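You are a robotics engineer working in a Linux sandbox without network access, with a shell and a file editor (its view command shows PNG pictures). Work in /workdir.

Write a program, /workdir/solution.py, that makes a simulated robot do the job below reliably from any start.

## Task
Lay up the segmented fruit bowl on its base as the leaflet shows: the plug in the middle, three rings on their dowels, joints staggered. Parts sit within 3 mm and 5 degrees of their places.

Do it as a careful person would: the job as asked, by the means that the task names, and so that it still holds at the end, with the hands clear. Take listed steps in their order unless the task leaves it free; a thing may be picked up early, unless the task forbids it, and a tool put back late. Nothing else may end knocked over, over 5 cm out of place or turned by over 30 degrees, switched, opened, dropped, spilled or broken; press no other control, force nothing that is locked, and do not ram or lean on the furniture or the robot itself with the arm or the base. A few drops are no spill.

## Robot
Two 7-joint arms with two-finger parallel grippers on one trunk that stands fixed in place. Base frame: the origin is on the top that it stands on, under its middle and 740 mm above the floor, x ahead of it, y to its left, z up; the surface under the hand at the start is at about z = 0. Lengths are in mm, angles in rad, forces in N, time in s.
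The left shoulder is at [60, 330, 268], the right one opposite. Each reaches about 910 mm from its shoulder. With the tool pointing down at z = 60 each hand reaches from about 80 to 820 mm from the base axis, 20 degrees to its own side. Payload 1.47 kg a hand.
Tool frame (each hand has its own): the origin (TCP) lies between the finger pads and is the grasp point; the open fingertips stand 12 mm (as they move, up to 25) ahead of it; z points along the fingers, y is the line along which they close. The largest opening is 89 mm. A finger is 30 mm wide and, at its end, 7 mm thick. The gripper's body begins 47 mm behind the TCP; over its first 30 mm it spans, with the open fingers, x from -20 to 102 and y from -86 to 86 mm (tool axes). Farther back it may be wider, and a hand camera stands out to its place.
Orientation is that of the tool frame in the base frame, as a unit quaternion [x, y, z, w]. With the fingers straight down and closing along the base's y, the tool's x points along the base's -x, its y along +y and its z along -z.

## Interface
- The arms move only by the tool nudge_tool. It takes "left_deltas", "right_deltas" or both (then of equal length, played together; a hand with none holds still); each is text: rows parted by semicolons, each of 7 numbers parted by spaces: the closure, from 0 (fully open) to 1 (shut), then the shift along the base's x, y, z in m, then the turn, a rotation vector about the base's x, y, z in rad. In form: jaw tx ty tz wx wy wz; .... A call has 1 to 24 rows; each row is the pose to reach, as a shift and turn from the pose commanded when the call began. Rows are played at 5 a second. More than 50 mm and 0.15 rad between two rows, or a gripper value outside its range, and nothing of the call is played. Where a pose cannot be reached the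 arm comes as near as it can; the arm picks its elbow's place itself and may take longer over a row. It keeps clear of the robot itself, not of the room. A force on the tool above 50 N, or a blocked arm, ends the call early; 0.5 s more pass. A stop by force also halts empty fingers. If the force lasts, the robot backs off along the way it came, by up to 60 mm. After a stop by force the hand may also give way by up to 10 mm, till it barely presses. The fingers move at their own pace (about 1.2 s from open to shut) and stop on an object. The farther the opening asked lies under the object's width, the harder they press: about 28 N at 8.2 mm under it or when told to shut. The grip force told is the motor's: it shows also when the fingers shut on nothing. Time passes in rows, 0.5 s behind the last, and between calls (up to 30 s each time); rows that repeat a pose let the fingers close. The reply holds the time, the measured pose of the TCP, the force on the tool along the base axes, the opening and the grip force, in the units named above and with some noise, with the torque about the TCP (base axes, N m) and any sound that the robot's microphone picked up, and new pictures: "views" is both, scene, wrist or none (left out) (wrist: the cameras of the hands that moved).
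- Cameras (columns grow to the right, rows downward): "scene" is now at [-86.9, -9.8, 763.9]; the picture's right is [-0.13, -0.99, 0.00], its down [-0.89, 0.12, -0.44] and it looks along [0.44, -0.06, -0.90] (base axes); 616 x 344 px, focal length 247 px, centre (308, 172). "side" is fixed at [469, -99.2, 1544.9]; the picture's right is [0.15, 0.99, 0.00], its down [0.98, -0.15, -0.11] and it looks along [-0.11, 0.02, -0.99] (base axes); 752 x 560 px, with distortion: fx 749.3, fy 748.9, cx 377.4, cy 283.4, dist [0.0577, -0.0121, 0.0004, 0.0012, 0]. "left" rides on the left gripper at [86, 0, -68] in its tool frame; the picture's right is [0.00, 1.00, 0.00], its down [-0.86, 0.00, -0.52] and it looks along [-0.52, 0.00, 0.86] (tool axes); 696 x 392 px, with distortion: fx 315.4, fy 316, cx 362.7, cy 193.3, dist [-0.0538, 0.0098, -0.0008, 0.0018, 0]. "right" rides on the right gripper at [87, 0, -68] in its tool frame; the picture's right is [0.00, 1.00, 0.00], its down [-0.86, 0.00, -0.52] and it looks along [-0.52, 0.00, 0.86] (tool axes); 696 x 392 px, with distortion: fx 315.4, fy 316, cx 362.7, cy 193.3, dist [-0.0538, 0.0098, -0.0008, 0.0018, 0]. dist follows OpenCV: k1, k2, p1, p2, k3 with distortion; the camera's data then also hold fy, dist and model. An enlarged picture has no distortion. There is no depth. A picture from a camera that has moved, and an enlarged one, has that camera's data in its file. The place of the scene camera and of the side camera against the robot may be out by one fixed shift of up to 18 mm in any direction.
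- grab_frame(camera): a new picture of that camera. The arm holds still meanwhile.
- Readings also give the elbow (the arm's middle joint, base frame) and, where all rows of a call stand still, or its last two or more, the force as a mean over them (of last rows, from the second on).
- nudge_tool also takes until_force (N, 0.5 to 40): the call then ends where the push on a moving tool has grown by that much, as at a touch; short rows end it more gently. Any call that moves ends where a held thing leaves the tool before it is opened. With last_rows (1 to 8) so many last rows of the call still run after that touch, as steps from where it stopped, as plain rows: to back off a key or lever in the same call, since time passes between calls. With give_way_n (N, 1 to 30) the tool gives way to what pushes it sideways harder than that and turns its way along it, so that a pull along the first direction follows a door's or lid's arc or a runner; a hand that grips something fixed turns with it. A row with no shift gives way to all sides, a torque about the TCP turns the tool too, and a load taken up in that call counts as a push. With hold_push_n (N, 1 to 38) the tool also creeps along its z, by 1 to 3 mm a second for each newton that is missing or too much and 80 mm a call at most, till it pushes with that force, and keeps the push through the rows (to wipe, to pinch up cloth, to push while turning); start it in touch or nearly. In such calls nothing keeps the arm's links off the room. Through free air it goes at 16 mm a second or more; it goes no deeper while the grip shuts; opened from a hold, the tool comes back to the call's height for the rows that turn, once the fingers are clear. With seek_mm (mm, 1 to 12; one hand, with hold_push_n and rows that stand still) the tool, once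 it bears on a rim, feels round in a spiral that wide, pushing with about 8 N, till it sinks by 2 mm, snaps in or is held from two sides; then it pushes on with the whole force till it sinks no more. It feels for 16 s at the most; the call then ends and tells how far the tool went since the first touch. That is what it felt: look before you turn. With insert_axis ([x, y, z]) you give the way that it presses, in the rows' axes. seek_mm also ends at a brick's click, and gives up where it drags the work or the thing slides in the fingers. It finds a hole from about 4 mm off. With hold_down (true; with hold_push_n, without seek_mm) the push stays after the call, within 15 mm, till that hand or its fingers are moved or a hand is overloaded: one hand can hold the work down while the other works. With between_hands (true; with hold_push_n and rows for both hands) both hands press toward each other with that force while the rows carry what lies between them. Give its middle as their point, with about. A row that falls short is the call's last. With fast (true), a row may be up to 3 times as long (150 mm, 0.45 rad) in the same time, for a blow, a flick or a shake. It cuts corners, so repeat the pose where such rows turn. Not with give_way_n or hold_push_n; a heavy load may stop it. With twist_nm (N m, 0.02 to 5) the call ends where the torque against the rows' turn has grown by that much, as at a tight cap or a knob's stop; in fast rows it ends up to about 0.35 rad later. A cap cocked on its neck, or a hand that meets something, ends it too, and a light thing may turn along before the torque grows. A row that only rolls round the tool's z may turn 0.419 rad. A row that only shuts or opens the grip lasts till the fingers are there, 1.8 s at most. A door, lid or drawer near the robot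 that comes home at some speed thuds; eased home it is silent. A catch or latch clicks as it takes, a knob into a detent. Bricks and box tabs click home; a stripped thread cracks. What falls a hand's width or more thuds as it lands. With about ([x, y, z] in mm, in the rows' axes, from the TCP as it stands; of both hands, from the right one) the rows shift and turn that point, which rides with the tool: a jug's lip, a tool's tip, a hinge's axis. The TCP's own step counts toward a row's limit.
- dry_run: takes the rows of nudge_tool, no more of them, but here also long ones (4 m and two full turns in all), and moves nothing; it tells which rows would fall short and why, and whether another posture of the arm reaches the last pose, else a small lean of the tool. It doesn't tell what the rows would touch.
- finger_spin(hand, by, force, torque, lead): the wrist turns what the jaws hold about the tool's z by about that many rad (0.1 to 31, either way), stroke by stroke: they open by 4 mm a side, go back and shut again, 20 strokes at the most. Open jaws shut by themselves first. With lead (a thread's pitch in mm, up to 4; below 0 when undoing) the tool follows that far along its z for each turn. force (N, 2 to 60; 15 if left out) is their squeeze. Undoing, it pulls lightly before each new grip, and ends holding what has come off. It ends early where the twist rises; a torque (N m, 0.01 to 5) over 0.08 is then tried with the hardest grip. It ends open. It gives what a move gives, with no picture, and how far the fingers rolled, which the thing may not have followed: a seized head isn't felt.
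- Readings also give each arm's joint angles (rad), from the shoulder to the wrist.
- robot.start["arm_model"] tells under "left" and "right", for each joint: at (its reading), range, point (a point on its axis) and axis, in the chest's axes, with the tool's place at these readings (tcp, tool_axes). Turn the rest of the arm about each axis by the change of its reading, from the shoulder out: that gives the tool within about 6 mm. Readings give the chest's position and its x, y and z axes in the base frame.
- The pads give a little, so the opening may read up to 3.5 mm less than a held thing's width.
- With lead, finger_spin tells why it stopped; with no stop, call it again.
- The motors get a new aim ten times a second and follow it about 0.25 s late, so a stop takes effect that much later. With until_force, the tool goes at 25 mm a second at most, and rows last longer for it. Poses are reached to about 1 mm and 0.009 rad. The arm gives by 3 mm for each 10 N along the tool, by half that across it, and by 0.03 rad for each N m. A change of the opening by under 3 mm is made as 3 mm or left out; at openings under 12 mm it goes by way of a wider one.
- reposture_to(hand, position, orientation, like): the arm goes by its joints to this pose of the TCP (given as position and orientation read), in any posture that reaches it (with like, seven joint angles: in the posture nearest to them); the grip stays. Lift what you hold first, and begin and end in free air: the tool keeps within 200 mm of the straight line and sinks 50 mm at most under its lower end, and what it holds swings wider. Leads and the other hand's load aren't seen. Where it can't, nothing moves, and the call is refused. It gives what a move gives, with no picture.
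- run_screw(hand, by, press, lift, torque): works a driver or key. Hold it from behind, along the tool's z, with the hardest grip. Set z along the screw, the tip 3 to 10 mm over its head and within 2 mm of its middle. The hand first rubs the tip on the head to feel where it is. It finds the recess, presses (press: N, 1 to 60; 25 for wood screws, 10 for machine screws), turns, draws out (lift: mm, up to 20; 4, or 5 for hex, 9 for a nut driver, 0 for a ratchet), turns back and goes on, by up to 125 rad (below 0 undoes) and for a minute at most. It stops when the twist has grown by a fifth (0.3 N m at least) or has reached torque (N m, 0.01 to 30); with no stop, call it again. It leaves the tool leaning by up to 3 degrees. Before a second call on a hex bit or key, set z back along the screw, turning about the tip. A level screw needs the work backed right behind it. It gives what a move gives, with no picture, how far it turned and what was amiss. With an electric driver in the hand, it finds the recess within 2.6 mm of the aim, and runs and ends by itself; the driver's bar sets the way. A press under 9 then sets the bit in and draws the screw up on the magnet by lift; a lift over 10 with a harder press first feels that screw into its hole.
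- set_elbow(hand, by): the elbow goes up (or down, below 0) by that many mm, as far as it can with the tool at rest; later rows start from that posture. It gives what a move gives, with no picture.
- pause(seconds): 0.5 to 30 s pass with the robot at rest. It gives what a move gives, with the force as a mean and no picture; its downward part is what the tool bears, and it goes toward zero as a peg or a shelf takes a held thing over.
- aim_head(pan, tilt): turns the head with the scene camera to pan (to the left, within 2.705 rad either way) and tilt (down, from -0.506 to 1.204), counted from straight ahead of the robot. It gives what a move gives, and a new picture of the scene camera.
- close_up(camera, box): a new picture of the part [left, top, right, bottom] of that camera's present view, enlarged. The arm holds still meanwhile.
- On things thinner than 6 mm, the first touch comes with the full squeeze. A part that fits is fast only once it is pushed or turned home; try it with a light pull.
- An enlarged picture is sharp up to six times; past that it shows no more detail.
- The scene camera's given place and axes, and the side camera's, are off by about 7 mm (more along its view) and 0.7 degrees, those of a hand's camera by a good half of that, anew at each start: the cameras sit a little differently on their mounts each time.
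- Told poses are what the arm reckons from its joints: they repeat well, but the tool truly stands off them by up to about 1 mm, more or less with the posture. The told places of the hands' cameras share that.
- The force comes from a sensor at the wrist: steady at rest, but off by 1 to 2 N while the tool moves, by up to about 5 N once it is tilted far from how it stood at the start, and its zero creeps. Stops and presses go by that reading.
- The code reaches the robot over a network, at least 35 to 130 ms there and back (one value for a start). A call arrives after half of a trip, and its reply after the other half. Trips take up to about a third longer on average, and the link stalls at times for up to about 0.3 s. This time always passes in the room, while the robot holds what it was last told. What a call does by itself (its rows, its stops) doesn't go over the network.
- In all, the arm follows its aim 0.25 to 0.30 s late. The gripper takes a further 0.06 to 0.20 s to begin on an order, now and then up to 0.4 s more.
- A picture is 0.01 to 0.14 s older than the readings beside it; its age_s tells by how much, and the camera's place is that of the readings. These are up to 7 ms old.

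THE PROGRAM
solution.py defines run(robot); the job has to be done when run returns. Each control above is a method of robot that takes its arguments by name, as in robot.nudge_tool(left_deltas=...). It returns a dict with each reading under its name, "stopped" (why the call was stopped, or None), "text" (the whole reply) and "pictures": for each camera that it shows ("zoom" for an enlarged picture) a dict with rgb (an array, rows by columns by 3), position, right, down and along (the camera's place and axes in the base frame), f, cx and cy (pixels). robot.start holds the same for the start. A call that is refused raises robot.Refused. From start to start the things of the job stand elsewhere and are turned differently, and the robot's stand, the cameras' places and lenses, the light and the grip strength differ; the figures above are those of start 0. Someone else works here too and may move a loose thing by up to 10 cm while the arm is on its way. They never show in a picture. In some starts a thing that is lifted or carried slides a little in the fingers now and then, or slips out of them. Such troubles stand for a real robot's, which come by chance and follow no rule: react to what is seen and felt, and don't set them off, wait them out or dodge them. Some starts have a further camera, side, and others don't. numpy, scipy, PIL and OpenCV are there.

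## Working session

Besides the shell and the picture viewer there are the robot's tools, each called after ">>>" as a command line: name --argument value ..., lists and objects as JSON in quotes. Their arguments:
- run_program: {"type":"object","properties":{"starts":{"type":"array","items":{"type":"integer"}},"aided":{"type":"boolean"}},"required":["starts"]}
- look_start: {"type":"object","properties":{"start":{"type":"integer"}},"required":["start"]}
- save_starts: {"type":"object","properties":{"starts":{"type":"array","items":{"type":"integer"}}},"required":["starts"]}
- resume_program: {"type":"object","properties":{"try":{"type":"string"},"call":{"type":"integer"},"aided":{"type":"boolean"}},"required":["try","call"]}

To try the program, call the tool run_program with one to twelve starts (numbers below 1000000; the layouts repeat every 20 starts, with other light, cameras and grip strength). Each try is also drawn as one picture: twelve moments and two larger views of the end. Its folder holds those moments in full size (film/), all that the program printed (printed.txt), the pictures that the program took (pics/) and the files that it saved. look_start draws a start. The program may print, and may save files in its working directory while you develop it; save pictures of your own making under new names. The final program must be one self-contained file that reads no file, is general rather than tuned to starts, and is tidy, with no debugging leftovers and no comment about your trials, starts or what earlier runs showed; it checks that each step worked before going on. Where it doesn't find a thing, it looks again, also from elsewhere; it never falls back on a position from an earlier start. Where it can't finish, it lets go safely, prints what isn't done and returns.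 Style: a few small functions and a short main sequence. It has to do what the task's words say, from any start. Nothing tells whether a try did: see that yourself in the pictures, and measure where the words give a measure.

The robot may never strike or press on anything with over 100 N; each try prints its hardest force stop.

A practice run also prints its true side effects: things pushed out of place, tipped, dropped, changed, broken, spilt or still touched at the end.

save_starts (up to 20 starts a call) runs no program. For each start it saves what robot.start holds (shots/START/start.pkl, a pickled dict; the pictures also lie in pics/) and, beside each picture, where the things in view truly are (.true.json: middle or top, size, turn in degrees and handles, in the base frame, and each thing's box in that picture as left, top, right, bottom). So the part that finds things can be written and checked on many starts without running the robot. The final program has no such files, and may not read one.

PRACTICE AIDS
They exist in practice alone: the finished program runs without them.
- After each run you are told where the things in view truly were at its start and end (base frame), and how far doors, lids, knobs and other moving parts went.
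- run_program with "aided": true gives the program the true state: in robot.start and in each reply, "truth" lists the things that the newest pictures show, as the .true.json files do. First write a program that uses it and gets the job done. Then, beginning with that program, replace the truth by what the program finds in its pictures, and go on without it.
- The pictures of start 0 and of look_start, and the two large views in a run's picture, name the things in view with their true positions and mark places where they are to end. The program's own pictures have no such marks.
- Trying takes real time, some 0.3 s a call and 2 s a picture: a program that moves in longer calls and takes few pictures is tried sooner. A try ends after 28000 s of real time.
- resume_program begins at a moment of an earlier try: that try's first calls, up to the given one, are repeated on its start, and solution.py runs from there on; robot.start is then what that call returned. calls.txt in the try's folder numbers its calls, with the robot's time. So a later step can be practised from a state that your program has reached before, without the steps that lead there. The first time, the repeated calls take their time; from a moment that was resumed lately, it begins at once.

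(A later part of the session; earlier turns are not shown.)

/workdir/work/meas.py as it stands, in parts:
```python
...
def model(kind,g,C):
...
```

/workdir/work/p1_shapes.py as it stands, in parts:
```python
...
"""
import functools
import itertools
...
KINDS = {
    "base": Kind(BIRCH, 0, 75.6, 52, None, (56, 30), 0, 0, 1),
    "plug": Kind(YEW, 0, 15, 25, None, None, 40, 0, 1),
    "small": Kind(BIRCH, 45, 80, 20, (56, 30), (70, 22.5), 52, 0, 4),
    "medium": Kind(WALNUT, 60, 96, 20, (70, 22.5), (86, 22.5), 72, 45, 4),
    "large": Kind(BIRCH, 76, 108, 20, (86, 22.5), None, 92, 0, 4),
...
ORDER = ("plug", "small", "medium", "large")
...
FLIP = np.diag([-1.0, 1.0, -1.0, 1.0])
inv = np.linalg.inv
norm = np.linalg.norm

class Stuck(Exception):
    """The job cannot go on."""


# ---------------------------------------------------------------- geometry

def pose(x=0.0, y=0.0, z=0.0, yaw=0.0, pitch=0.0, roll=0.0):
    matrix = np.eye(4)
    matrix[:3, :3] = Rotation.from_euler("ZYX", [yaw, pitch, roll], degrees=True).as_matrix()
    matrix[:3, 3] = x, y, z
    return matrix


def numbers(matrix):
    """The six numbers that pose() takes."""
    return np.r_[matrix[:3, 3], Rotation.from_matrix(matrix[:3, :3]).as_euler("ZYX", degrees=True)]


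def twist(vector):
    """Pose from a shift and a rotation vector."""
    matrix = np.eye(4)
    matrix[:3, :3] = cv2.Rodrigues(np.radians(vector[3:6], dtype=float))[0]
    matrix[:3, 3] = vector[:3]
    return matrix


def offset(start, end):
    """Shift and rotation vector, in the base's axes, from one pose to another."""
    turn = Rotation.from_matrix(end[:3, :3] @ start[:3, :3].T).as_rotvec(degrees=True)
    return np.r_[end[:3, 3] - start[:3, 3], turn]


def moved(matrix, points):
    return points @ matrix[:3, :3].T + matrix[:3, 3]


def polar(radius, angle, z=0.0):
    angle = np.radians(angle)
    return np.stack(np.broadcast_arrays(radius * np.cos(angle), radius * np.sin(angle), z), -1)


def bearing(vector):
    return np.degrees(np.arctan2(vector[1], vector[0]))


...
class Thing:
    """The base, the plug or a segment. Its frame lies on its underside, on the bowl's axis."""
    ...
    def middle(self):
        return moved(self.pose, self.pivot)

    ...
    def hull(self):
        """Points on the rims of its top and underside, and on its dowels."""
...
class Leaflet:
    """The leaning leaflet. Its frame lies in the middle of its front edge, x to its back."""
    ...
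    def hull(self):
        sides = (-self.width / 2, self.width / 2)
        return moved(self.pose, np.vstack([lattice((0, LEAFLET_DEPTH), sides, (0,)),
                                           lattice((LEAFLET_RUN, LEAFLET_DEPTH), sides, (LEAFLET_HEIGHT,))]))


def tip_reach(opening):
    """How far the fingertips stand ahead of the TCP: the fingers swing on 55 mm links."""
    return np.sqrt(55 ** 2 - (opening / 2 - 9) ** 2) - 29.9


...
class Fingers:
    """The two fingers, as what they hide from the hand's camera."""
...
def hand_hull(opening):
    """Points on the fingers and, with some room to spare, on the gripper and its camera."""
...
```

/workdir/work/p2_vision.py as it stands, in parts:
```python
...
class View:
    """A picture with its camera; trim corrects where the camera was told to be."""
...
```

```bash
cd /workdir && cat work/p2_vision.py && cat work/t_vis.py && cat work/lib0.py && cat work/m.py
```

```text
# ---------------------------------------------------------------- seeing

CELL = 3.0
PLAN_X, PLAN_Y = np.arange(-120, 900, CELL), np.arange(-1000, 1000, CELL)
# log(red / green) and log(green / blue) of each material, less those of the mat
TINTS = np.array([(0, 0), (0.39, 0.27), (0.40, 0.04), (0.66, 0.36), (0.15, -0.14)])
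# how far a fit may move a thing along and about its own x, y and z
LYING = (10, 10, 0.01, 0.01, 0.01, 10)
FREE = (10, 10, 10, 5, 5, 10)
Fit = namedtuple("Fit", "pose support count")


class View:
    """A picture with its camera; trim corrects where the camera was told to be."""

    def __init__(self, picture, trim=np.eye(4), fingers=None):
        self.picture, self.fingers = picture, [fingers] if fingers else []
        self.rgb = cv2.GaussianBlur(picture["rgb"].astype(np.float32), (0, 0), 0.7)
        self.told = pose(*picture["position"])
        axes = np.array([picture["right"], picture["down"], picture["along"]]).T
        self.told[:3, :3] = Rotation.from_matrix(axes).as_matrix()
        self.pose = self.told @ trim
        self.eye = self.pose[:3, 3]

    def project(self, points):
        """Pixel coordinates; far outside the picture for what the lens cannot see."""
        picture = self.picture
        k1, k2, p1, p2, _ = picture.get("dist", np.zeros(5))
        x, y, z = np.moveaxis((points - self.eye) @ self.pose[:3, :3], -1, 0)
        x, y = x / np.maximum(z, 1e-3), y / np.maximum(z, 1e-3)
        square = np.minimum(x * x + y * y, 3)
        gain = 1 + k1 * square + k2 * square ** 2
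        column = (x * gain + 2 * p1 * x * y + p2 * (square + 2 * x * x)) * picture["f"]
        row = (y * gain + p1 * (square + 2 * y * y) + 2 * p2 * x * y) * picture.get("fy", picture["f"])
        pixels = np.stack([column + picture["cx"] - 0.5, row + picture["cy"] - 0.5], -1)
        return np.where(square[..., None] < 3, pixels, -1000.0)

    def sample(self, pixels):
        return cv2.remap(self.rgb, pixels.astype(np.float32), None, cv2.INTER_LINEAR,
                         borderMode=cv2.BORDER_REPLICATE)

    def shows(self, points, blockers):
        """Which points lie in the picture with nothing in front of them."""
        pixels = self.project(points)
        seen = ((pixels > 3) & (pixels < np.array(self.rgb.shape[1::-1]) - 4)).all(-1)
        rays = self.eye - points[seen]
        steps = np.r_[2:12:2, 12:40:3.5, 40:130:6]
        samples = points[seen, None] + steps[:, None] * (rays / norm(rays, axis=1, keepdims=True))[:, None]
        gaps = np.min([blocker.distance(samples) for blocker in blockers + self.fingers], 0)
        seen[seen] = (gaps > np.minimum(0.15 * steps - 0.4, 1.5)).all(1)
        return seen

    def materials(self):
        """Each pixel's material, told by its tint against the mat, the least red thing in view."""
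        logs = np.log(cv2.GaussianBlur(self.rgb, (0, 0), 0.8) + 2)
        tint, light = logs[..., :2] - logs[..., 1:], logs[..., 1]
        usable = (light > 3.2) & (light < 5.3)
        mat = usable & (tint[..., 0] <= np.percentile(tint[usable, 0], 6) + 0.06)
        misses = norm((tint - np.median(tint[mat], 0))[:, :, None] - TINTS, axis=-1)
        light = light - np.median(light[mat])
        labels = misses.argmin(-1).astype(np.uint8)
        labels[(misses.min(-1) > 0.2) | (light < -1.7) | ((labels == PAPER) & (light < 0.1))] = UNKNOWN
        return labels

    def plan(self, height, blockers=()):
        """The materials on a level plane, as a grid over PLAN_X and PLAN_Y."""
        points = np.stack(np.broadcast_arrays(PLAN_X[:, None], PLAN_Y, height), -1)
        labels = cv2.remap(self.materials, self.project(points).astype(np.float32), None, cv2.INTER_NEAREST,
                           borderValue=UNKNOWN)
        labels[norm(points[..., :2] - self.eye[:2], axis=-1) > 1.9 * (self.eye[2] - height)] = UNKNOWN
        for blocker in blockers:
            rays = blocker.hull() - self.eye
            shadow = self.eye + rays * ((height - self.eye[2]) / np.minimum(rays[:, 2:], -20))
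            cells = ((shadow[:, 1::-1] - (PLAN_Y[0], PLAN_X[0])) / CELL).astype(np.int32)
            cv2.fillConvexPoly(labels, cv2.convexHull(cells), UNKNOWN)
        return labels

    def match(self, points, tangents, reach):
        """For each model edge point: the picture's edge across it within reach mm, if any."""
        start = self.project(points)
        along = self.project(points + 0.1 * tangents) - start
        along /= norm(along, axis=1, keepdims=True) + 1e-9
        across = along[:, ::-1] * (-1, 1)
        span = max(2.5, reach * self.picture["f"] / np.median(norm(points - self.eye, axis=1)))
        steps = np.arange(-round(2 * span) - 1, round(2 * span) + 2) / 2
        grid = start[:, None] + steps[:, None] * across[:, None]
        colours = np.mean([self.sample(grid + shift * along[:, None]) for shift in (-1.2, 0, 1.2)], 0)
        slope = 2 * norm(np.gradient(colours, axis=1), axis=2) / np.sqrt(colours.mean(2) + 10)
        before, here, after = slope[:, :-2], slope[:, 1:-1], slope[:, 2:]
        peaks = np.where((here >= before) & (here >= after) & (here > 0.3), here, 0)
        best = np.arange(len(start)), (np.sqrt(peaks) * np.exp(-(steps[1:-1] / span) ** 2)).argmax(1)
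        bend = np.minimum(before[best] - 2 * here[best] + after[best], -1e-6)
        shift = steps[1:-1][best[1]] + 0.5 * np.clip((before[best] - after[best]) / (2 * bend), -1, 1)
        return start + shift[:, None] * across, across, peaks[best] > 0, span


def fit(view, things, freedom, blockers=(), reaches=(8, 6, 4, 2.5, 1.5, 1)):
    """Move things, as one body, till their edges lie on the picture's. Gives the first one's pose."""
    frame = things[0].pose @ pose(*things[0].pivot)
    points, tangents = map(np.vstack, zip(*(thing.edges(view.eye) for thing in things)))
    seen = view.shows(points, [*things, *blockers])
    if seen.sum() < 25:
        return Fit(things[0].pose, 0.0, 0)
    points, tangents = moved(inv(frame), points[seen]), tangents[seen]
    state, prior = np.zeros(6), np.diag(2.0 / np.square(freedom))

    def placed(vector):
        return moved(frame @ twist(vector), points)

    for reach in reaches:
        targets, across, found, span = view.match(placed(state), tangents, reach)
        for _ in range(3):
            miss, *nudged = [((view.project(placed(state + step)) - targets) * across).sum(1)
                             for step in np.vstack([np.zeros(6), 0.01 * np.eye(6)])]
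            slopes = (np.array(nudged) - miss) / 0.01
            weighted = slopes * found / (1 + (4 * miss / span) ** 2)
            state -= np.linalg.solve(weighted @ slopes.T + prior, weighted @ miss + prior @ state)
    support = np.mean(found & (abs(miss) < 0.9))
    return Fit(frame @ twist(state) @ inv(frame) @ things[0].pose, support, len(points))


def plan_offsets(points, yaws):
    """Offsets into a flattened plan of these points, turned by each of the yaws."""
    cells = np.round([moved(pose(yaw=yaw), points)[:, :2] / CELL for yaw in yaws]).astype(int)
    return cells[..., 0] * len(PLAN_Y) + cells[..., 1]


def plan_means(values, cells, offsets):
    return np.array([values.take(cells[:, None] + row, mode="clip").mean(1) for row in offsets]).T


def plan_point(cell):
    return PLAN_X[cell // len(PLAN_Y)], PLAN_Y[cell % len(PLAN_Y)]


@functools.cache
def stencil(name):
    """Yaws, and for each the plan offsets of a thing's body and of a band round it."""
    thing = Thing(name, np.eye(4))
    steps = np.arange(-126, 127, {"plug": 3, "base": 12}.get(name, 7))
    points = lattice(steps, steps, (0,))
    gap = thing.distance(points + [thing.pivot[0], 0, thing.kind.height - 9.9])
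    yaws = np.arange(0, 360, 6) if thing.kind.inner else np.zeros(1)
    return yaws, plan_offsets(points[gap < -1], yaws), plan_offsets(points[(gap > 9) & (gap < 18)], yaws)


def spot(labels, name):
    """Rough poses, with a score, at which such a thing lying on the mat would explain a plan."""
    wood, mat = labels == KINDS[name].wood, labels == MAT
    near = ndimage.maximum_filter(ndimage.minimum_filter(wood, 3), 11)
    near &= ndimage.maximum_filter(mat, 61 if name == "base" else 25)
    if KINDS[name].inner:
        near[::2] = near[:, ::2] = False
    cells = np.flatnonzero(near)
    yaws, body, band = stencil(name)
    evidence = wood.astype(np.float32) - mat
    inside, around = plan_means(evidence, cells, body), -plan_means(evidence, cells, band)
    scores = np.where((inside > 0.4) & (around > 0.25), 0.6 * inside + 0.4 * around, 0)
    while scores.size and scores.max() > 0.45:
        cell, turn = np.unravel_index(scores.argmax(), scores.shape)
        where = pose(*plan_point(cells[cell]), 0, yaws[turn]) @ pose(-Thing(name, None).pivot[0])
        yield scores.max(), Thing(name, where)
        scores[norm(np.transpose(plan_point(cells)) - plan_point(cells[cell]), axis=1) < 45] = 0


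def find_base(view, freedom=LYING):
    """The bare base in this view, or None."""
    for _, base in spot(view.plan(KINDS["base"].height - 7), "base"):
        dowels = np.array(base.dowels) + [0, 0, DOWEL_HEIGHT / 2]
        for freedom_now in (LYING[:5] + (0.01,), freedom):
            turns = [base.pose @ pose(yaw=yaw) for yaw in range(-45, 45, 2)]
            shade = view.sample(view.project(np.array([moved(turn, dowels) for turn in turns]))).sum((1, 2))
            base.pose = turns[shade.argmin()]
            base.pose, support, count = fit(view, [base], freedom_now)
        if support > 0.55 and count > 120:
            return base
    return None


def find_parts(view, labels, blockers):
    """The plug and the segments that lie on the mat in this view, each with its fit."""
    guesses = []
    for name in ORDER:
        for score, part in spot(labels, name):
            for reaches in ((8, 6, 4), (3, 2, 1.5, 1)):
                part.pose, support, count = fit(view, [part], LYING, blockers, reaches)
            guesses.append((score, support, count, part))
    parts = []
    for score, support, count, part in sorted(guesses, key=lambda guess: -guess[0] - 2 * guess[1]):
        if support > 0.55 and all(norm(part.middle - other.middle) > 30 for other, *_ in parts):
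            parts.append((part, score, support, count))
    return parts
import pickle,json,time,sys
exec(open('work/p1_shapes.py').read()+open('work/p2_vision.py').read())
np.set_printoptions(precision=1,suppress=True,linewidth=170)
def truth(s):
    th={}
    import glob
    for f in glob.glob(f'shots/{s}/pics/*.true.json'):
        for t in json.load(open(f))['things']: th[(t['name'],tuple(t['centre']))]=t
    out=[];leaf=None
    for t in th.values():
        k=t['name'].split()[0];k={'yew':'plug'}.get(k,k)
        if k=='bowl':leaf=Leaflet(pose(*t['centre'][:2],0,t['yaw']+90)@pose(-92))
        if k not in KINDS:continue
        K=KINDS[k];out.append(Thing(k,pose(*t['centre'][:2],0,t['yaw'])@pose(-(K.outer+K.inner*.7071)/2 if K.inner else 0)))
    return out,leaf
if __name__=='__main__':
  bases={}
  for s in range(20):
    d=pickle.load(open(f'shots/{s}/start.pkl','rb'));T,leaf=truth(s);B={}
    for c in d['pictures']:
        b=find_base(View(d['pictures'][c]));B[c]=b
    print(s,{c:(numbers(b.pose)[[0,1,3]] if b else None) for c,b in B.items()},numbers(leaf.pose)[[0,1,3]])
    for c in ('left','right','scene','side'):
        v=View(d['pictures'][c]);t0=time.time()
        bl=[b for b in [B[c] or B['scene']] if b]
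        P=find_parts(v,v.plan(10,bl),bl);msg=[];sh=[]
        for p,sc,su,n in P:
            t=min(T,key=lambda t:norm(t.middle-p.middle));e=offset(t.pose,p.pose)
            bad=t.name!=p.name or norm(t.middle-p.middle)>(14 if c in('left','right') else 45) or (p.name!='plug' and abs(e[5])>5)
            if bad:msg.append(f'BAD {p.name} {p.middle} true {t.name} {t.middle} {e[5]:.0f} sc{sc:.2f} su{su:.2f} n{n}')
            elif norm(t.middle-B[c].middle)<260 if B[c] else False: sh.append(t.middle-p.middle)
        if sh and c in('side','scene'): bases.setdefault(s,[]).append(np.r_[B[c].middle[:2]+np.mean(sh,0)[:2],numbers(B[c].pose)[3]])
        if msg or s<2:print('   ',c,len(P),'%.1fs'%(time.time()-t0),np.array([p[2]*100 for p in P]).astype(int),msg)
  for s,b in bases.items():print(s,np.array(b).ravel())
  pickle.dump(bases,open('work/bases.pkl','wb'))
import numpy as np, cv2, pickle
from scipy.spatial.transform import Rotation as Rot
DOWN=Rot.from_quat([0,1,0,0])
def ori(yaw,pitch=0,roll=0):
    return Rot.from_euler('z',yaw,degrees=True)*Rot.from_euler('y',pitch,degrees=True)*Rot.from_euler('x',roll,degrees=True)*DOWN
class H:
    def __init__(s,robot,name):
        s.r=robot;s.n=name;s.p=np.array(robot.start[name+'_position']);s.R=Rot.from_quat(robot.start[name+'_orientation']);s.jaw=0
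    def go(s,p,R=None,jaw=None,step=40,views='none',**k):
        p=np.array(p,float);R=s.R if R is None else R
        if jaw is not None: s.jaw=jaw
        w=(R*s.R.inv()).as_rotvec();d=p-s.p
        n=int(max(1,np.ceil(np.linalg.norm(d)/step),np.ceil(np.linalg.norm(w)/0.14)))
        done=0
        while done<n:
            m=min(22,n-done)
            rows=[[s.jaw,*(d*(i+1)/n/1000),*(w*(i+1)/n)] for i in range(m)]
            rows.append(rows[-1])
            o=s.r.nudge_tool(**{s.n+'_deltas':';'.join(' '.join('%.6f'%v for v in r) for r in rows)},views=views,**k)
            done+=m
        s.p=p;s.R=R
        print(s.n,'cmd',p.round(1),'got',o[s.n+'_position'],o[s.n+'_orientation'],o['stopped'],o[s.n+'_ft_force'],o[s.n+'_grip_width'],o[s.n+'_joint angles'],o['time_s'])
        return o
    def look(s,target,dist,yaw,pitch=0):
        R=ori(yaw,pitch)
        cam=np.array(target)-dist*R.apply([-0.516,0,0.8566])
        return s.go(cam-R.apply([86,0,-68]),R)
import sys,cv2,numpy as np
out,cols=sys.argv[1],int(sys.argv[2])
ims=[cv2.imread(f) for f in sys.argv[3:]]
h=max(i.shape[0] for i in ims);w=max(i.shape[1] for i in ims)
g=[]
for i,f in zip(ims,sys.argv[3:]):
    c=np.zeros((h,w,3),np.uint8);c[:i.shape[0],:i.shape[1]]=i
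    cv2.putText(c,f.split('/')[-1][:-4],(3,14),0,0.5,(0,255,255),1);g.append(c)
while len(g)%cols:g.append(np.zeros_like(g[0]))
cv2.imwrite(out,np.vstack([np.hstack(g[i:i+cols]) for i in range(0,len(g),cols)]))
```

```bash
cd /workdir && ls runs runs/004_start0 runs/004_start0/pics | head -80; python3 - <<'E'
import pickle,numpy as np
d=pickle.load(open('shots/0/start.pkl','rb'))
print(d.keys())
import json
print(json.dumps(d['arm_model'],default=lambda a:a.tolist())[:2500])
print({k:(v if k!='rgb' else v.shape) for k,v in d['pictures']['left'].items()})
E
```

```text
runs:
002_start17
003_start0
004_start0
005_start3
006_start1

runs/004_start0:
calls.txt
data.pkl
film
film.png
pics
printed.txt
solution.py

runs/004_start0/pics:
000_left.json
000_left.png
000_right.json
000_right.png
000_scene.json
000_scene.png
000_side.json
000_side.png
002_zoom.json
002_zoom.png
004_zoom.json
004_zoom.png
007_zoom.json
007_zoom.png
009_zoom.json
009_zoom.png
011_zoom.json
011_zoom.png
014_zoom.json
014_zoom.png
016_zoom.json
016_zoom.png
019_zoom.json
019_zoom.png
021_zoom.json
021_zoom.png
027_zoom.json
027_zoom.png
030_zoom.json
030_zoom.png
034_zoom.json
034_zoom.png
038_zoom.json
038_zoom.png
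042_zoom.json
042_zoom.png
046_zoom.json
046_zoom.png
050_zoom.json
050_zoom.png
053_zoom.json
053_zoom.png
057_zoom.json
057_zoom.png
061_zoom.json
061_zoom.png
065_zoom.json
065_zoom.png
070_left.json
070_left.png
073_left.json
073_left.png
077_left.json
077_left.png
081_left.json
081_left.png
084_left.json
084_left.png
088_left.json
088_left.png
dict_keys(['stopped', 'text', 'time_s', 'left_position', 'left_orientation', 'left_ft_force', 'left_ft_torque', 'left_grip_width', 'left_finger_force', 'left_joint angles', 'left_elbow', 'right_position', 'right_orientation', 'right_ft_force', 'right_ft_torque', 'right_grip_width', 'right_finger_force', 'right_joint angles', 'right_elbow', 'chest position', 'chest axes', 'head pan, tilt', 'pictures', 'arm_model'])
{"left": {"at": [0.72379, 0.03054, 0.09931, 1.63886, -0.00279, 1.47201, -2.31745], "range": [[-3.05433, 3.05433], [-2.02458, 2.05949], [-3.05433, 3.05433], [-0.05236, 3.15905], [-3.05433, 3.05433], [-1.65806, 3.10669], [-3.05433, 3.05433]], "point": [[60.0, 330.0, 0.0], [60.0, 330.0, 0.0], [66.7, 324.1, 292.9], [102.4, 285.6, 291.3], [339.4, 30.2, 334.7], [339.4, 30.2, 334.7], [391.1, -25.6, 237.8]], "axis": [[0.0, 0.0, -1.0], [0.6622, 0.7493, 0.0], [-0.0229, 0.0202, -0.9995], [0.7332, 0.68, -0.003], [-0.6765, 0.7299, 0.0984], [0.7334, 0.6798, -0.0002], [-0.0001, 0.0004, 1.0]], "slides": [false, false, false, false, false, false, false], "tcp": [391.1, -25.7, 88.0], "tool_axes": [[-1.0, -0.0008, 0.0], [-0.0008, 1.0, -0.0004], [0.0001, -0.0004, -1.0]]}, "right": {"at": [-1.10287, -0.39759, 0.60092, 2.0539, 0.22427, 1.42454, 2.57052], "range": [[-3.05433, 3.05433], [-2.02458, 2.05949], [-3.05433, 3.05433], [-0.05236, 3.15905], [-3.05433, 3.05433], [-1.65806, 3.10669], [-3.05433, 3.05433]], "point": [[60.0, -330.0, 0.0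], [60.0, -330.0, 0.0], [8.8, -228.8, 270.2], [53.3, -251.0, 287.0], [356.7, -426.1, 311.9], [356.7, -426.1, 311.9], [420.7, -467.1, 214.9]], "axis": [[0.0, 0.0, 1.0], [0.8925, 0.4511, 0.0], [-0.1746, 0.3455, 0.922], [0.5011, 0.8373, -0.2189], [0.8317, -0.5358, -0.1456], [0.5417, 0.8406, 0.0012], [0.0008, 0.0009, -1.0]], "slides": [false, false, false, false, false, false, false], "tcp": [420.8, -467.0, 65.1], "tool_axes": [[-1.0, 0.0013, -0.0008], [0.0013, 1.0, 0.0009], [0.0008, 0.0009, -1.0]]}}
{'position': array([303.9, -25.7, 423.4]), 'right': array([-0.0036,  1.    ,  0.    ]), 'down': array([0.8566, 0.0031, 0.5161]), 'along': array([ 0.5161,  0.0019, -0.8566]), 'f': 315.4, 'cx': 362.7, 'cy': 193.3, 'fy': 316.0, 'dist': array([-0.0538,  0.0098, -0.0008,  0.0018,  0.    ]), 'model': 'radial', 'age_s': 0.026, 'rgb': (392, 696, 3)}
```

View /workdir/start0/pics/000_scene.png

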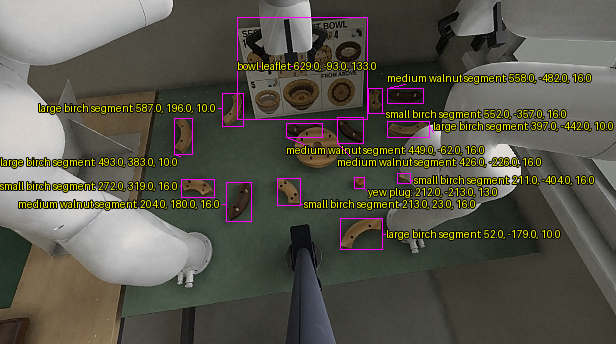

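View /workdir/start0/pics/000_side.png

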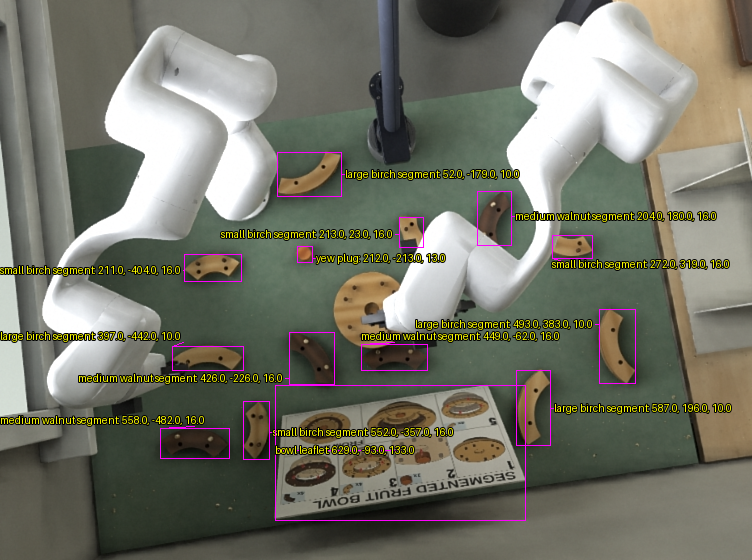

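```bash
cd /workdir && cat > work/common.py <<'E'
import pickle,json,time,sys,glob
BASES={s:(350,107) for s in range(20)}
BASES.update({0:(350,-93),3:(350,-93),1:(350,-193),17:(350,-193),4:(300,56.5),9:(350,7),12:(300,-142.6)})
def truth(s):
    th={}
    for f in glob.glob(f'/workdir/shots/{s}/pics/*.true.json'):
        for t in json.load(open(f))['things']: th[(t['name'],tuple(t['centre']))]=t
    out=[];leaf=None
    for t in th.values():
        k=t['name'].split()[0];k={'yew':'plug'}.get(k,k)
        if k=='bowl':leaf=Leaflet(pose(*t['centre'][:2],0,t['yaw']+90)@pose(-92))
        if k not in KINDS:continue
        K=KINDS[k];out.append(Thing(k,pose(*t['centre'][:2],0,t['yaw'])@pose(-(K.outer+K.inner*.7071)/2 if K.inner else 0)))
    return out,leaf
COL={'plug':(0,120,255),'small':(80,200,255),'medium':(30,60,110),'large':(150,200,220),'base':(100,160,200)}
def px(p,k=0.34): 
    p=np.atleast_2d(p);return np.c_[(800-p[:,1])*k,(800-p[:,0])*k].astype(np.int32)
def outline(t):
    K=t.kind
    a=np.linspace(-45,45,12) if K.inner else np.linspace(0,360,30)
    o=np.vstack([polar(K.outer,a),polar(K.inner,a[::-1])]) if K.inner else polar(K.outer,a)
    return moved(t.pose,o)
def draw(things,leaf,title='',k=0.34):
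    im=np.full((int(900*k),int(1600*k),3),(70,100,60),np.uint8)
    for t in things: cv2.fillPoly(im,[px(outline(t),k)],COL[t.name])
    if leaf is not None: cv2.fillConvexPoly(im,cv2.convexHull(px(leaf.hull(),k)),(230,230,230))
    for c,r in (((0,0),48),((60,330),63),((60,-330),63)): cv2.circle(im,tuple(map(int,px(np.array(c),k)[0])),int(r*k),(255,255,255),-1)
    for c in ((60,330),(60,-330)):
        for r in (200,725):cv2.circle(im,tuple(map(int,px(np.array(c),k)[0])),int(r*k),(120,140,120),1)
    cv2.putText(im,title,(3,18),0,0.6,(255,255,255),1)
    return im
E
cat > work/lay.py <<'E'
exec(open('work/p1_shapes.py').read());exec(open('work/common.py').read())
ims=[]
for s in range(20):
    T,leaf=truth(s);ims.append(draw(T+[Thing('base',pose(*BASES[s]))],leaf,f'{s} n={len(T)}',0.3))
cv2.imwrite('work/a.png',np.vstack([np.hstack(ims[i:i+4]) for i in range(0,20,4)]))
E
python3 work/lay.py
```

```text
(no output)
```

View /workdir/work/a.png

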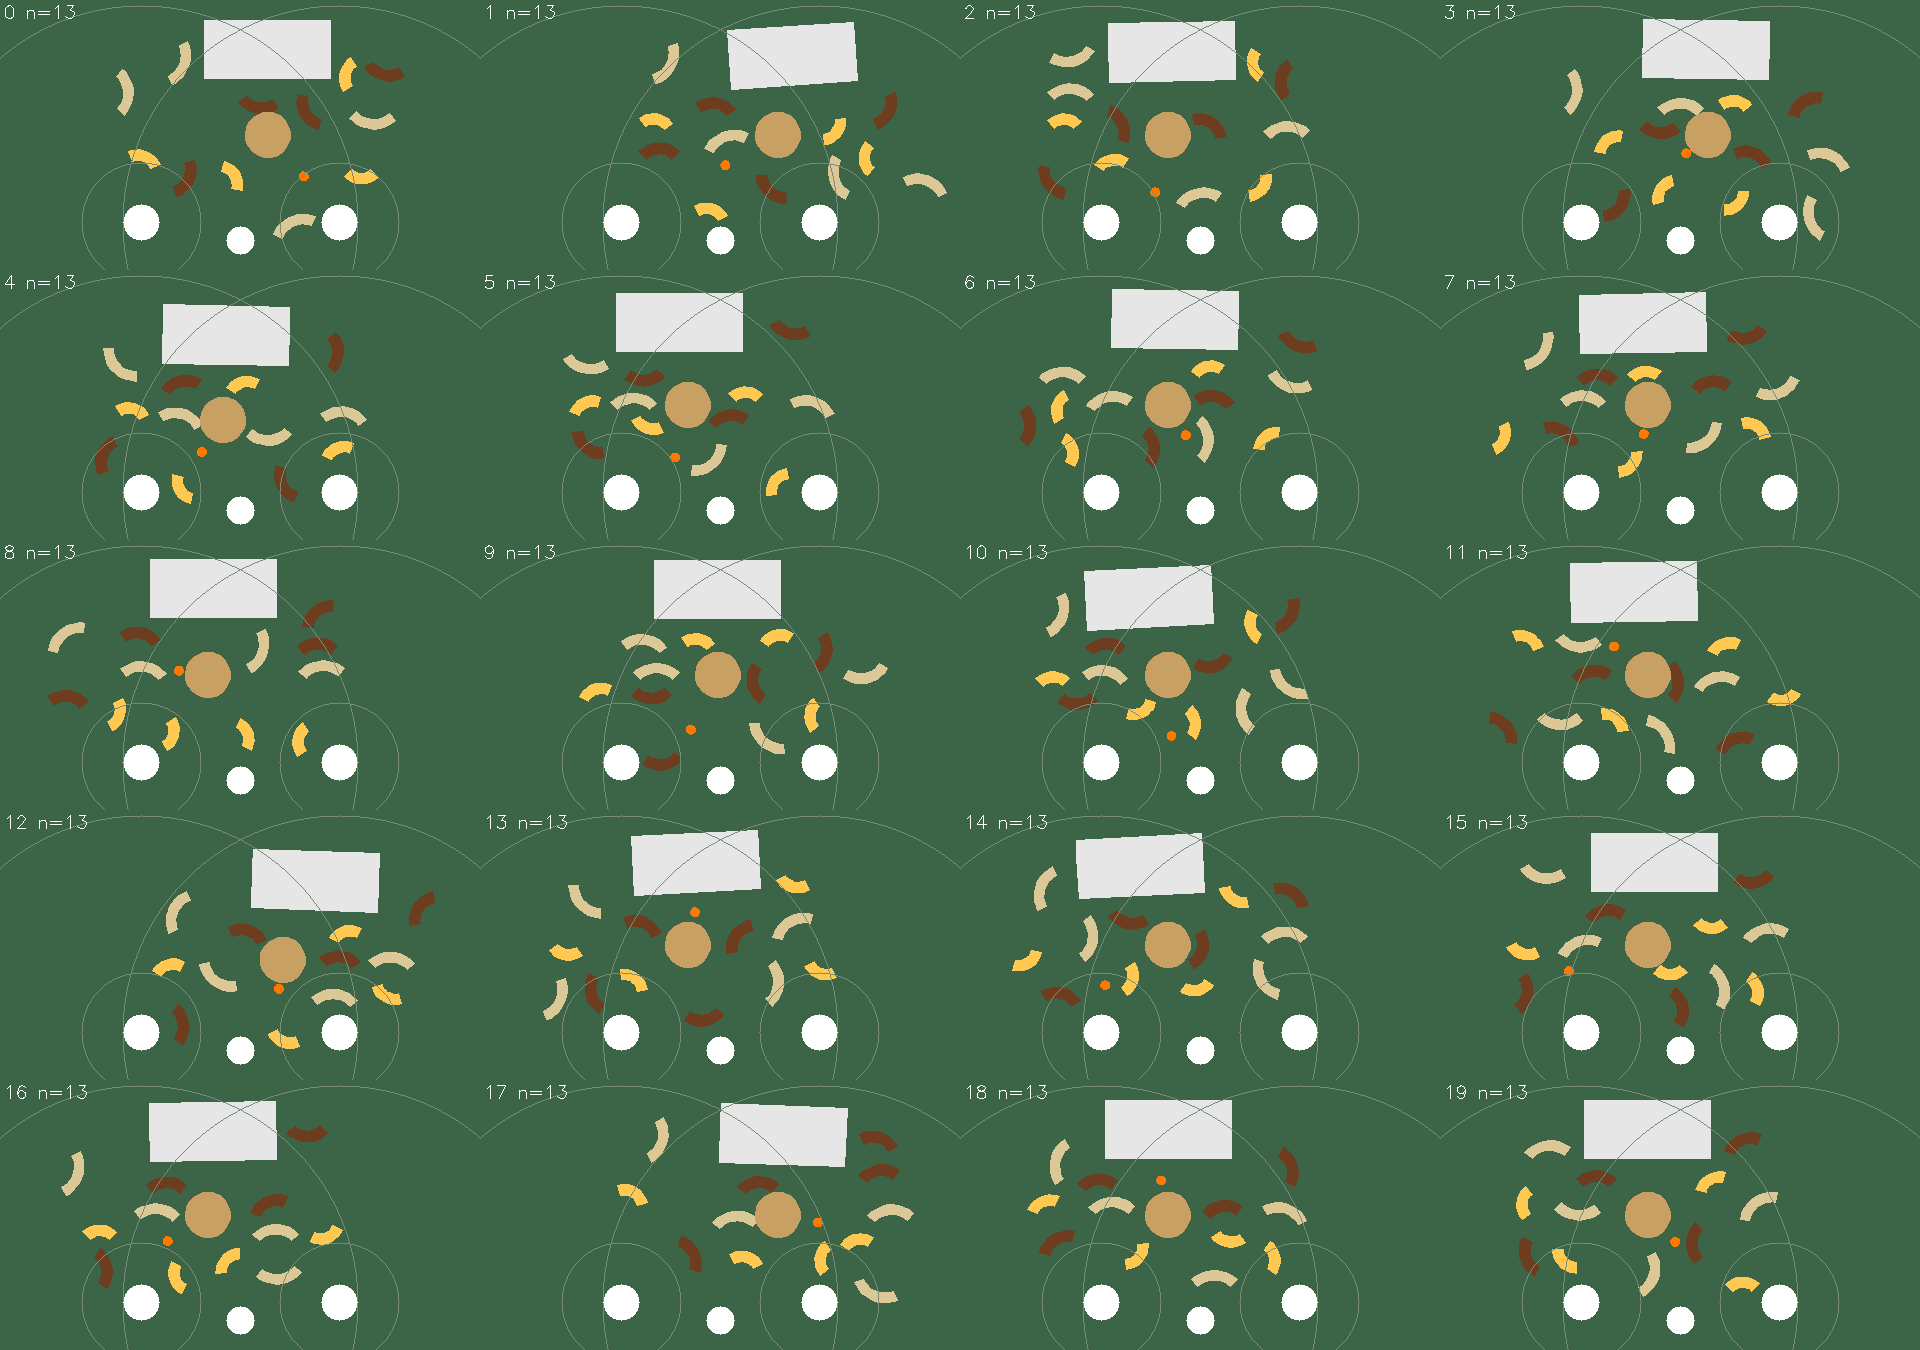

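```bash
cd /workdir && python3 - <<'E'
s=open('work/p1_shapes.py').read()
s=s.replace('''    turn = Rotation.from_matrix(end[:3, :3] @ start[:3, :3].T).as_rotvec(degrees=True)
    return np.r_[end[:3, 3] - start[:3, 3], turn]
''','''    turn = Rotation.from_matrix(end[:3, :3] @ start[:3, :3].T).as_rotvec(degrees=True)
    return np.concatenate([end[:3, 3] - start[:3, 3], turn])


def shifted(matrix, shift):
    return twist(np.r_[shift, 0, 0, 0]) @ matrix


def steps(start, end, shift=35, turn=7):
    """Poses on the straight way from start to end, no farther apart than shift and turn."""
    whole = offset(start, end)
    count = int(max(norm(whole[:3]) / shift, norm(whole[3:]) / turn)) + 1
    turned = shifted(start, -start[:3, 3])
    return [shifted(twist(whole * (index + 1) / count) @ turned, start[:3, 3]) for index in range(count)]
''')
s=s.replace('''class Stuck(Exception):
    """The job cannot go on."""
''','''class Stuck(Exception):
    """The job cannot go on."""


class Blocked(Exception):
    """A move would hit something or leave the arm's reach, or did."""
''')
s=s.replace('''def tip_reach(opening):''','''class Room:
    """The walls, the window sill and the next bench round the base, and the robot's columns."""

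    def __init__(self, base, feet):
        self.base, self.feet = base, feet

    def distance(self, points):
        x, y, z = np.moveaxis(points - self.base.pose[:3, 3], -1, 0)
        gaps = [400 - x, y + 565, np.max([y + 514, abs(z - 198) - 15, x - 200], 0), np.maximum(630 - y, z - 270)]
        x, y, z = np.moveaxis(points, -1, 0)
        gaps += [np.maximum(np.hypot(x - foot[0], y - foot[1]) - 64, z - 335) for foot in self.feet]
        gaps += [np.hypot(x, y) - 30, np.maximum(np.hypot(x, y) - 50, z - 170),
                 np.max([abs(x) - 72, abs(y) - 35, abs(z - 110) - 60], 0)]
        return np.min(gaps, 0)


def clearance(points, obstacles):
    return np.min([obstacle.distance(points).min(-1) for obstacle in obstacles], 0)


def tip_reach(opening):''')
open('work/p1_shapes.py','w').write(s)
E
cat > work/p3_motion.py <<'E'


# ---------------------------------------------------------------- moving

WRIST, LINK_RADIUS, FULL_OPENING = 247, 52, 88.9
TIGHT, ROOMY = 2.5, 15  # least clearance of slow, straight moves, and of travel
# an imagined state of an arm, with the legs (lists of poses) that lead there
Course = namedtuple("Course", "pose joints legs")


class Arm:
    """One arm with its hand and camera."""

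    def __init__(self, robot, side):
        self.robot, self.side, self.sign = robot, side, 1 if side == "left" else -1
        self.model = {key: np.array(value) for key, value in robot.start["arm_model"][side].items()}
        self.chest = pose(*robot.start["chest position"])
        self.chest[:3, :3] = np.transpose(robot.start["chest axes"])
        self.tool = pose(*self.model["tcp"])
        self.tool[:3, :3] = self.model["tool_axes"].T
        self.foot = moved(self.chest, self.model["point"][0]) * (1, 1, 0)
        self.jaw, self.trim = 0.0, np.eye(4)
        self.read(robot.start)

    def read(self, reply):
        self.pose = pose(*reply[self.side + "_position"])
        self.pose[:3, :3] = Rotation.from_quat(reply[self.side + "_orientation"]).as_matrix() @ FLIP[:3, :3]
        self.joints = np.array(reply[self.side + "_joint angles"])
        self.opening = reply[self.side + "_grip_width"]
        return not reply["stopped"]

    def look(self):
        picture = self.robot.grab_frame(camera=self.side)["pictures"][self.side]
        return View(picture, self.trim, Fingers(self.pose, self.opening))

    def rows(self, poses):
        rows, last = [], np.zeros(3)
        for goal in poses:
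            shift, turn = np.split(offset(self.pose, goal), 2)
            last = min(turn, turn * (1 - 360 / max(norm(turn), 1)), key=lambda way: norm(way - last))
            rows.append(" ".join(f"{value:.6f}" for value in (self.jaw, *shift / 1000, *np.radians(last))))
        return {self.side + "_deltas": ";".join(rows)}

    def follow(self, poses, **options):
        """Go through the poses. Tells whether nothing stopped the arm."""
        return all(self.read(self.robot.nudge_tool(**self.rows(poses[first:first + 20]), views="none", **options))
                   for first in range(0, len(poses), 20))

    def feel(self, goal, force=10):
        """Go slowly and straight to the goal. Tells whether nothing was in the way."""
        return self.follow(steps(self.pose, goal), until_force=force)

    def grip(self, opening):
        self.jaw = float(np.clip(1 - opening / FULL_OPENING, 0, 1))
        self.follow([self.pose] * 3)

    def run(self, course):
        for leg in course.legs:
            if not self.follow(leg) or norm(offset(self.pose, leg[-1])) > 8:
                raise Blocked(f"the {self.side} arm was stopped on its way")

    def allows(self, course):
        """Whether the robot itself finds the course in reach and clear of its own body."""
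        stride = 1 + sum(map(len, course.legs)) // (24 - len(course.legs))
        poses = [goal for leg in course.legs for goal in leg[::-stride][::-1]]
        try:
            return "fall short" not in self.robot.dry_run(**self.rows(poses))["text"]
        except self.robot.Refused:
            return False

    def chain(self, joints):
        """The hand's pose, and each joint's place and axis, at these joint angles."""
        frame, points, axes = self.chest, [], []
        for point, axis, angle in zip(self.model["point"], self.model["axis"], joints - self.model["at"]):
            points.append(moved(frame, point))
            axes.append(frame[:3, :3] @ axis)
            turn = np.eye(4)
            turn[:3, :3] = cv2.Rodrigues(axis * angle)[0]
            turn[:3, 3] = point - turn[:3, :3] @ point
            frame = frame @ turn
        return frame @ self.tool @ FLIP, np.array(points), np.array(axes)

    def solve(self, joints, goal):
        """The nearest joint angles for a pose close by, and points along the forearm."""
        start, (low, high) = joints, self.model["range"].T
        for _ in range(5):
            hand, points, axes = self.chain(joints)
            miss = offset(hand, goal) * (1, 1, 1, 3.5, 3.5, 3.5)
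            if norm(miss) < 2:
                if (joints < low + 0.2).any() or (joints > high - 0.2).any() or abs(joints - start).max() > 0.6:
                    break
                return joints, np.vstack([np.linspace(points[3], points[5], 6), points[6]])
            slopes = np.hstack([np.cross(axes, hand[:3, 3] - points), 200 * axes])
            joints = joints + slopes @ np.linalg.solve(slopes.T @ slopes + 20 * np.eye(6), miss)
        raise Blocked("out of reach")

    def course(self):
        return Course(self.pose, self.joints, [])

    def extend(self, course, leg, body, obstacles, margin):
        """The course with one more leg, on which body (points in the hand frame) keeps clear."""
        fine = [step for start, end in zip([course.pose] + leg, leg) for step in steps(start, end, 4 * margin)]
        if clearance(np.vstack([moved(step, body) for step in fine]), obstacles) < margin:
            raise Blocked("the hand would hit something")
        joints, links = course.joints, []
        for goal in leg:
            joints, forearm = self.solve(joints, goal)
            links.append(forearm)
        if clearance(np.vstack(links), obstacles) < LINK_RADIUS:
            raise Blocked("the arm would hit something")
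        return Course(leg[-1], joints, course.legs + [leg])

    def straight(self, course, goal, body, obstacles, margin=TIGHT):
        if norm(offset(course.pose, goal)) < 2:
            return course
        return self.extend(course, steps(course.pose, goal), body, obstacles, margin)

    def swing(self, start, end):
        """Poses round the arm's foot; the hand turns the way that keeps the last joint off its stops."""
        def coordinates(hand):
            wrist = (hand @ pose(z=WRIST))[:3, 3] - self.foot
            z, yaw, pitch, roll = numbers(hand)[2:]
            return np.array([norm(wrist[:2]), bearing(wrist), z, (yaw - bearing(wrist)) % 360, pitch, roll])

        first, last = coordinates(start), coordinates(end)
        change = abs(last - first)
        count = 1 + int(max(norm(change[:3] * (1, max(first[0], last[0]) / 57, 1)) / 32,
                            norm([(last - first)[[1, 3]].sum(), *change[4:]]) / 6.5))
        poses = [start]
        for radius, turn, z, yaw, pitch, roll in np.linspace(first, last, count + 1)[1:]:
            hand = pose(*self.foot + polar(radius, turn), yaw + turn, pitch, roll) @ pose(z=-WRIST)
            hand[2, 3] = z
            poses += steps(poses[-1], hand, 42)
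        return poses[1:]

    def travel(self, course, goal, body, obstacles):
        """The course continued up, across and down to the goal, as low as is clear."""
        for height in (0, 150, 200, 260, 340):
            start, end = (shifted(hand, (0, 0, max(0, height - hand[2, 3]))) for hand in (course.pose, goal))
            with contextlib.suppress(Blocked):
                across = self.extend(self.straight(course, start, body, obstacles), self.swing(start, end),
                                     body, obstacles, ROOMY)
                return self.straight(across, goal, body, obstacles)
        raise Blocked("no clear way")


# grip: the hand's pose in the part's frame; square: fit for laying the part on the bowl
Grip = namedtuple("Grip", "cost pose width square")
Grasp = namedtuple("Grasp", "cost part grip opening pull")


@functools.cache
def grips(name):
    """Ways to hold a part: across its wall, at its middle or towards an end, upright or leaning."""
    kind, found = KINDS[name], []
    inner = np.sqrt(kind.inner ** 2 - 15 ** 2) if kind.inner else -kind.outer
    width = kind.outer - inner
    places = itertools.product((0, -12, 12, -24, 24, -34, 34), (-90, 90)) if kind.inner else \
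        itertools.product((0,), range(0, 360, 20))
    for (along, turn), lean in itertools.product(places, (0, 15, 30, 45, 55)):
        square = abs(along) <= 12 and lean <= (15 if kind.inner else 0)
        low = 15.5 if name == "plug" and square else 3.5
        tips = polar((kind.outer + inner) / 2, along, low + 15 * np.sin(np.radians(lean)))
        found.append(Grip(abs(along) / 12 + lean / 10, pose(*tips, along + turn, lean) @ pose(z=tip_reach(width)),
                          width, square))
    return found


def laden(part, grip):
    """Points on the hand and on the part that it holds, in the hand frame."""
    return np.vstack([hand_hull(round(grip.width)), moved(inv(part.pose @ grip.pose), part.hull())])


def grasps(part, obstacles, centre, square):
    """The grips that have room round a lying part. One under the bowl's rim is first pulled out."""
    near = [thing for thing in obstacles if thing.distance(part.middle) < 260]
    outward = polar(1, bearing(part.middle - centre))

    def room(start, end, body, things):
        return clearance(np.vstack([moved(step, body) for step in steps(start, end, 12)]), things)

    for grip in grips(part.name):
        if square and not grip.square:
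            continue
        hand, body = part.pose @ grip.pose, laden(part, grip)
        for play in (14, 8):
            opening = round(grip.width + play)
            gap = min(room(hand @ pose(z=HOVER), hand, hand_hull(opening), near),
                      2 * room(hand @ pose(z=HOVER), hand, hand_hull(opening), [part]))
            if gap < TIGHT or moved(hand, hand_hull(opening))[:, 2].min() < TIGHT:
                continue
            for pull in (0, 15, 30, 45):
                out = shifted(hand, pull * outward)
                if room(hand, out, body, near) > 1 and room(out, shifted(out, (0, 0, 130)), body, near) > 5 - (gap < 5) * 2.5:
                    yield Grasp(grip.cost + max(0, 9 - gap) / 2 + (14 - play) / 6 + pull / 15,
                                part, grip, opening, pull * outward)
                    break
HOVER = 85
E
sed -i 's/^import functools/import contextlib\nimport functools/' work/p1_shapes.py
cat > work/t_plan.py <<'E'
exec(open('work/p1_shapes.py').read()+open('work/p2_vision.py').read()+open('work/p3_motion.py').read());exec(open('work/common.py').read())
np.set_printoptions(precision=1,suppress=True,linewidth=170)
class R: pass
def seats(name,base):
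    K=KINDS[name];return [Thing(name,base.pose@pose(z=K.seat,yaw=K.turn+90*i)) for i in range(K.count)]
for s in map(int,sys.argv[1:]) if sys.argv[1:] else range(20):
    r=R();r.start=pickle.load(open(f'shots/{s}/start.pkl','rb'));T,leaf=truth(s);base=Thing('base',pose(*BASES[s]))
    arms=[Arm(r,'left'),Arm(r,'right')];room=Room(base,[a.foot for a in arms])
    for a in arms:
        xy=np.array([330,BASES[s][1]+a.sign*410,0]);g=pose(*xy[:2],300,bearing(xy-a.foot)+180)
        j=np.array([-a.sign*np.radians(bearing(xy-a.foot)),-0.6,0,2.2,0,1.3,0])
        for st in steps(a.chain(j)[0],g):j,_=a.solve(j,st)
        a.joints,a.pose=j,g
    t0=time.time()
    for p in T:
        others=[t for t in T if t is not p]
        future=[base]+[x for n in ORDER[:ORDER.index(p.name)+1] for x in seats(n,base)]
        res=[]
        for bowl,sq in ((future,True),([base],False)):
            obs=bowl+[leaf,room]+others
            G=sorted(grasps(p,obs,base.middle,sq),key=lambda g:g.cost);ok=None;why={}
            for g in G:
                for a in arms:
                    try:
                        h=p.pose@g.grip.pose
                        c=a.travel(a.course(),h@pose(z=HOVER),hand_hull(g.opening),obs+[p])
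                        c=a.straight(c,h,hand_hull(g.opening),obs,1.5)
                        c=a.straight(c,shifted(h,g.pull),laden(p,g.grip),obs,1)
                        c=a.straight(c,shifted(c.pose,(0,0,50)),laden(p,g.grip),obs)
                        c=a.travel(c,shifted(a.pose,(0,0,-100)),laden(p,g.grip),obs)
                        ok=(a.side,round(g.cost,1),'phi %.0f lean %.0f'%(bearing(g.grip.pose[:3,3]),numbers(g.grip.pose)[4]),g.opening,round(norm(g.pull)));break
                    except Blocked as e: why[str(e)]=why.get(str(e),0)+1
                if ok:break
            res.append((len(G),ok or why))
            if ok:break
        if len(res)>1: print(s,p.name,p.middle[:2],'dbase %.0f'%norm((p.middle-base.middle)[:2]),'sq',res[0][0],'->',res[1])
    print(s,'%.1fs'%(time.time()-t0))
E
python3 work/t_plan.py 0 1 3
```

```text
0 medium [440.3 -60.8] dbase 96 sq 0 -> (27, ('left', 3.0, 'phi -24 lean 0', 52, 15))
0 medium [ 421.6 -218.4] dbase 144 sq 0 -> (92, ('left', 0.0, 'phi 0 lean 0', 52, 0))
0 large [  62.2 -174.7] dbase 299 sq 14 -> (33, ('left', 1.0, 'phi 12 lean 0', 47, 0))
0 10.7s
1 small [103.4  29.3] dbase 332 sq 0 -> (0, {})
1 large [ 202.9 -381.3] dbase 239 sq 16 -> (59, ('left', 2.5, 'phi 8 lean 15', 47, 0))
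1 large [ 198.5 -689.8] dbase 519 sq 0 -> (0, {})
1 9.6s
3 large [455.1  -2.2] dbase 139 sq 0 -> (72, ('left', 1.0, 'phi 0 lean 0', 47, 15))
3 large [  69.1 -431.2] dbase 440 sq 0 -> (22, {'no clear way': 41, 'out of reach': 3})
3 7.9s
```

```bash
cd /workdir && (python3 work/t_plan.py 2 4 5 6 7 8 9 10 11 > work/o1.txt & python3 work/t_plan.py 12 13 14 15 16 17 18 19 > work/o2.txt; wait); cat work/o1.txt work/o2.txt | grep -v '^[0-9]* [0-9.]*s$'; ls runs/005_start3/pics runs/006_start1/pics | grep png | tr '\n' ' '
```

```text
4 medium [184.  458.3] dbase 418 sq 24 -> (96, ('left', np.float64(4.1), 'phi -9 lean 30', 52, 0))
4 large [320.8 194.1] dbase 139 sq 0 -> (71, ('left', 1.0, 'phi 0 lean 0', 47, 15))
5 medium [207.3 446.6] dbase 368 sq 20 -> (75, ('left', 3.5, 'phi -29 lean 15', 52, 0))
6 small [200.6 424.6] dbase 351 sq 16 -> (63, ('left', 3.5, 'phi 30 lean 15', 52, 0))
7 small [461.6 119.6] dbase 112 sq 0 -> (0, {})
8 small [216.1 401.7] dbase 324 sq 24 -> (87, ('right', 3.5, 'phi -18 lean 15', 52, 0))
9 medium [ 51.3 190.9] dbase 351 sq 8 -> (26, ('right', 2.8, 'phi 34 lean 0', 52, 0))
9 medium [ 320.5 -109.3] dbase 120 sq 0 -> (52, ('left', np.float64(1.4), 'phi 12 lean 0', 52, 0))
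9 large [ 340.1 -488.3] dbase 495 sq 0 -> (0, {})
11 small [ 266.6 -348.4] dbase 463 sq 2 -> (23, ('left', 2.0, 'phi -24 lean 0', 52, 0))
11 medium [327.3   5.2] dbase 104 sq 0 -> (0, {})
11 large [183.9 400.2] dbase 337 sq 16 -> (70, ('right', np.float64(4.2), 'phi 28 lean 15', 47, 0))
12 small [  26.8 -144.6] dbase 273 sq 16 -> (37, {'no clear way': 72, 'out of reach': 2})
12 small [ 176.2 -486.8] dbase 366 sq 24 -> (78, ('right', 3.5, 'phi 30 lean 15', 52, 0))
12 large [ 186.1 -315.8] dbase 207 sq 0 -> (27, ('left', np.float64(3.6), 'phi 8 lean 30', 47, 0))
13 medium [187.  429.6] dbase 361 sq 14 -> (62, ('left', np.float64(5.1), 'phi -21 lean 30', 52, 0))
13 medium [98.3 52.8] dbase 257 sq 6 -> (27, ('left', 2.8, 'phi -34 lean 0', 52, 0))
13 large [163.5 531.8] dbase 464 sq 24 -> (97, ('left', 3.5, 'phi -28 lean 15', 47, 0))
14 medium [189.6 463. ] dbase 391 sq 20 -> (66, ('right', np.float64(5.1), 'phi 3 lean 30', 52, 0))
14 medium [332.7  -8.5] dbase 117 sq 0 -> (2, ('left', np.float64(7.2), 'phi 9 lean 30', 46, 0))
15 plug [263. 370.] dbase 277 sq 36 -> (150, ('left', 1.5, 'phi 0 lean 15', 44, 0))
15 medium [144.7  -8.6] dbase 236 sq 0 -> (12, ('right', np.float64(5.7), 'phi 19 lean 15', 52, 0))
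16 medium [173.4 444.3] dbase 381 sq 18 -> (78, ('left', np.float64(4.1), 'phi 9 lean 30', 52, 0))
17 medium [ 459.8 -126.5] dbase 128 sq 0 -> (59, ('left', 2.5, 'phi 5 lean 15', 52, 15))
17 large [346.1 -51.4] dbase 142 sq 0 -> (79, ('left', 1.0, 'phi 0 lean 0', 47, 15))
19 small [192.3 388.7] dbase 323 sq 8 -> (40, {'no clear way': 70, 'out of reach': 10})
000_left.png 000_right.png 000_scene.png 000_side.png 000_left.png 000_right.png 000_scene.png 000_side.png 008_left.png 009_zoom.png 012_left.png 014_left.png 019_right.png 021_right.png 024_right.png 
```

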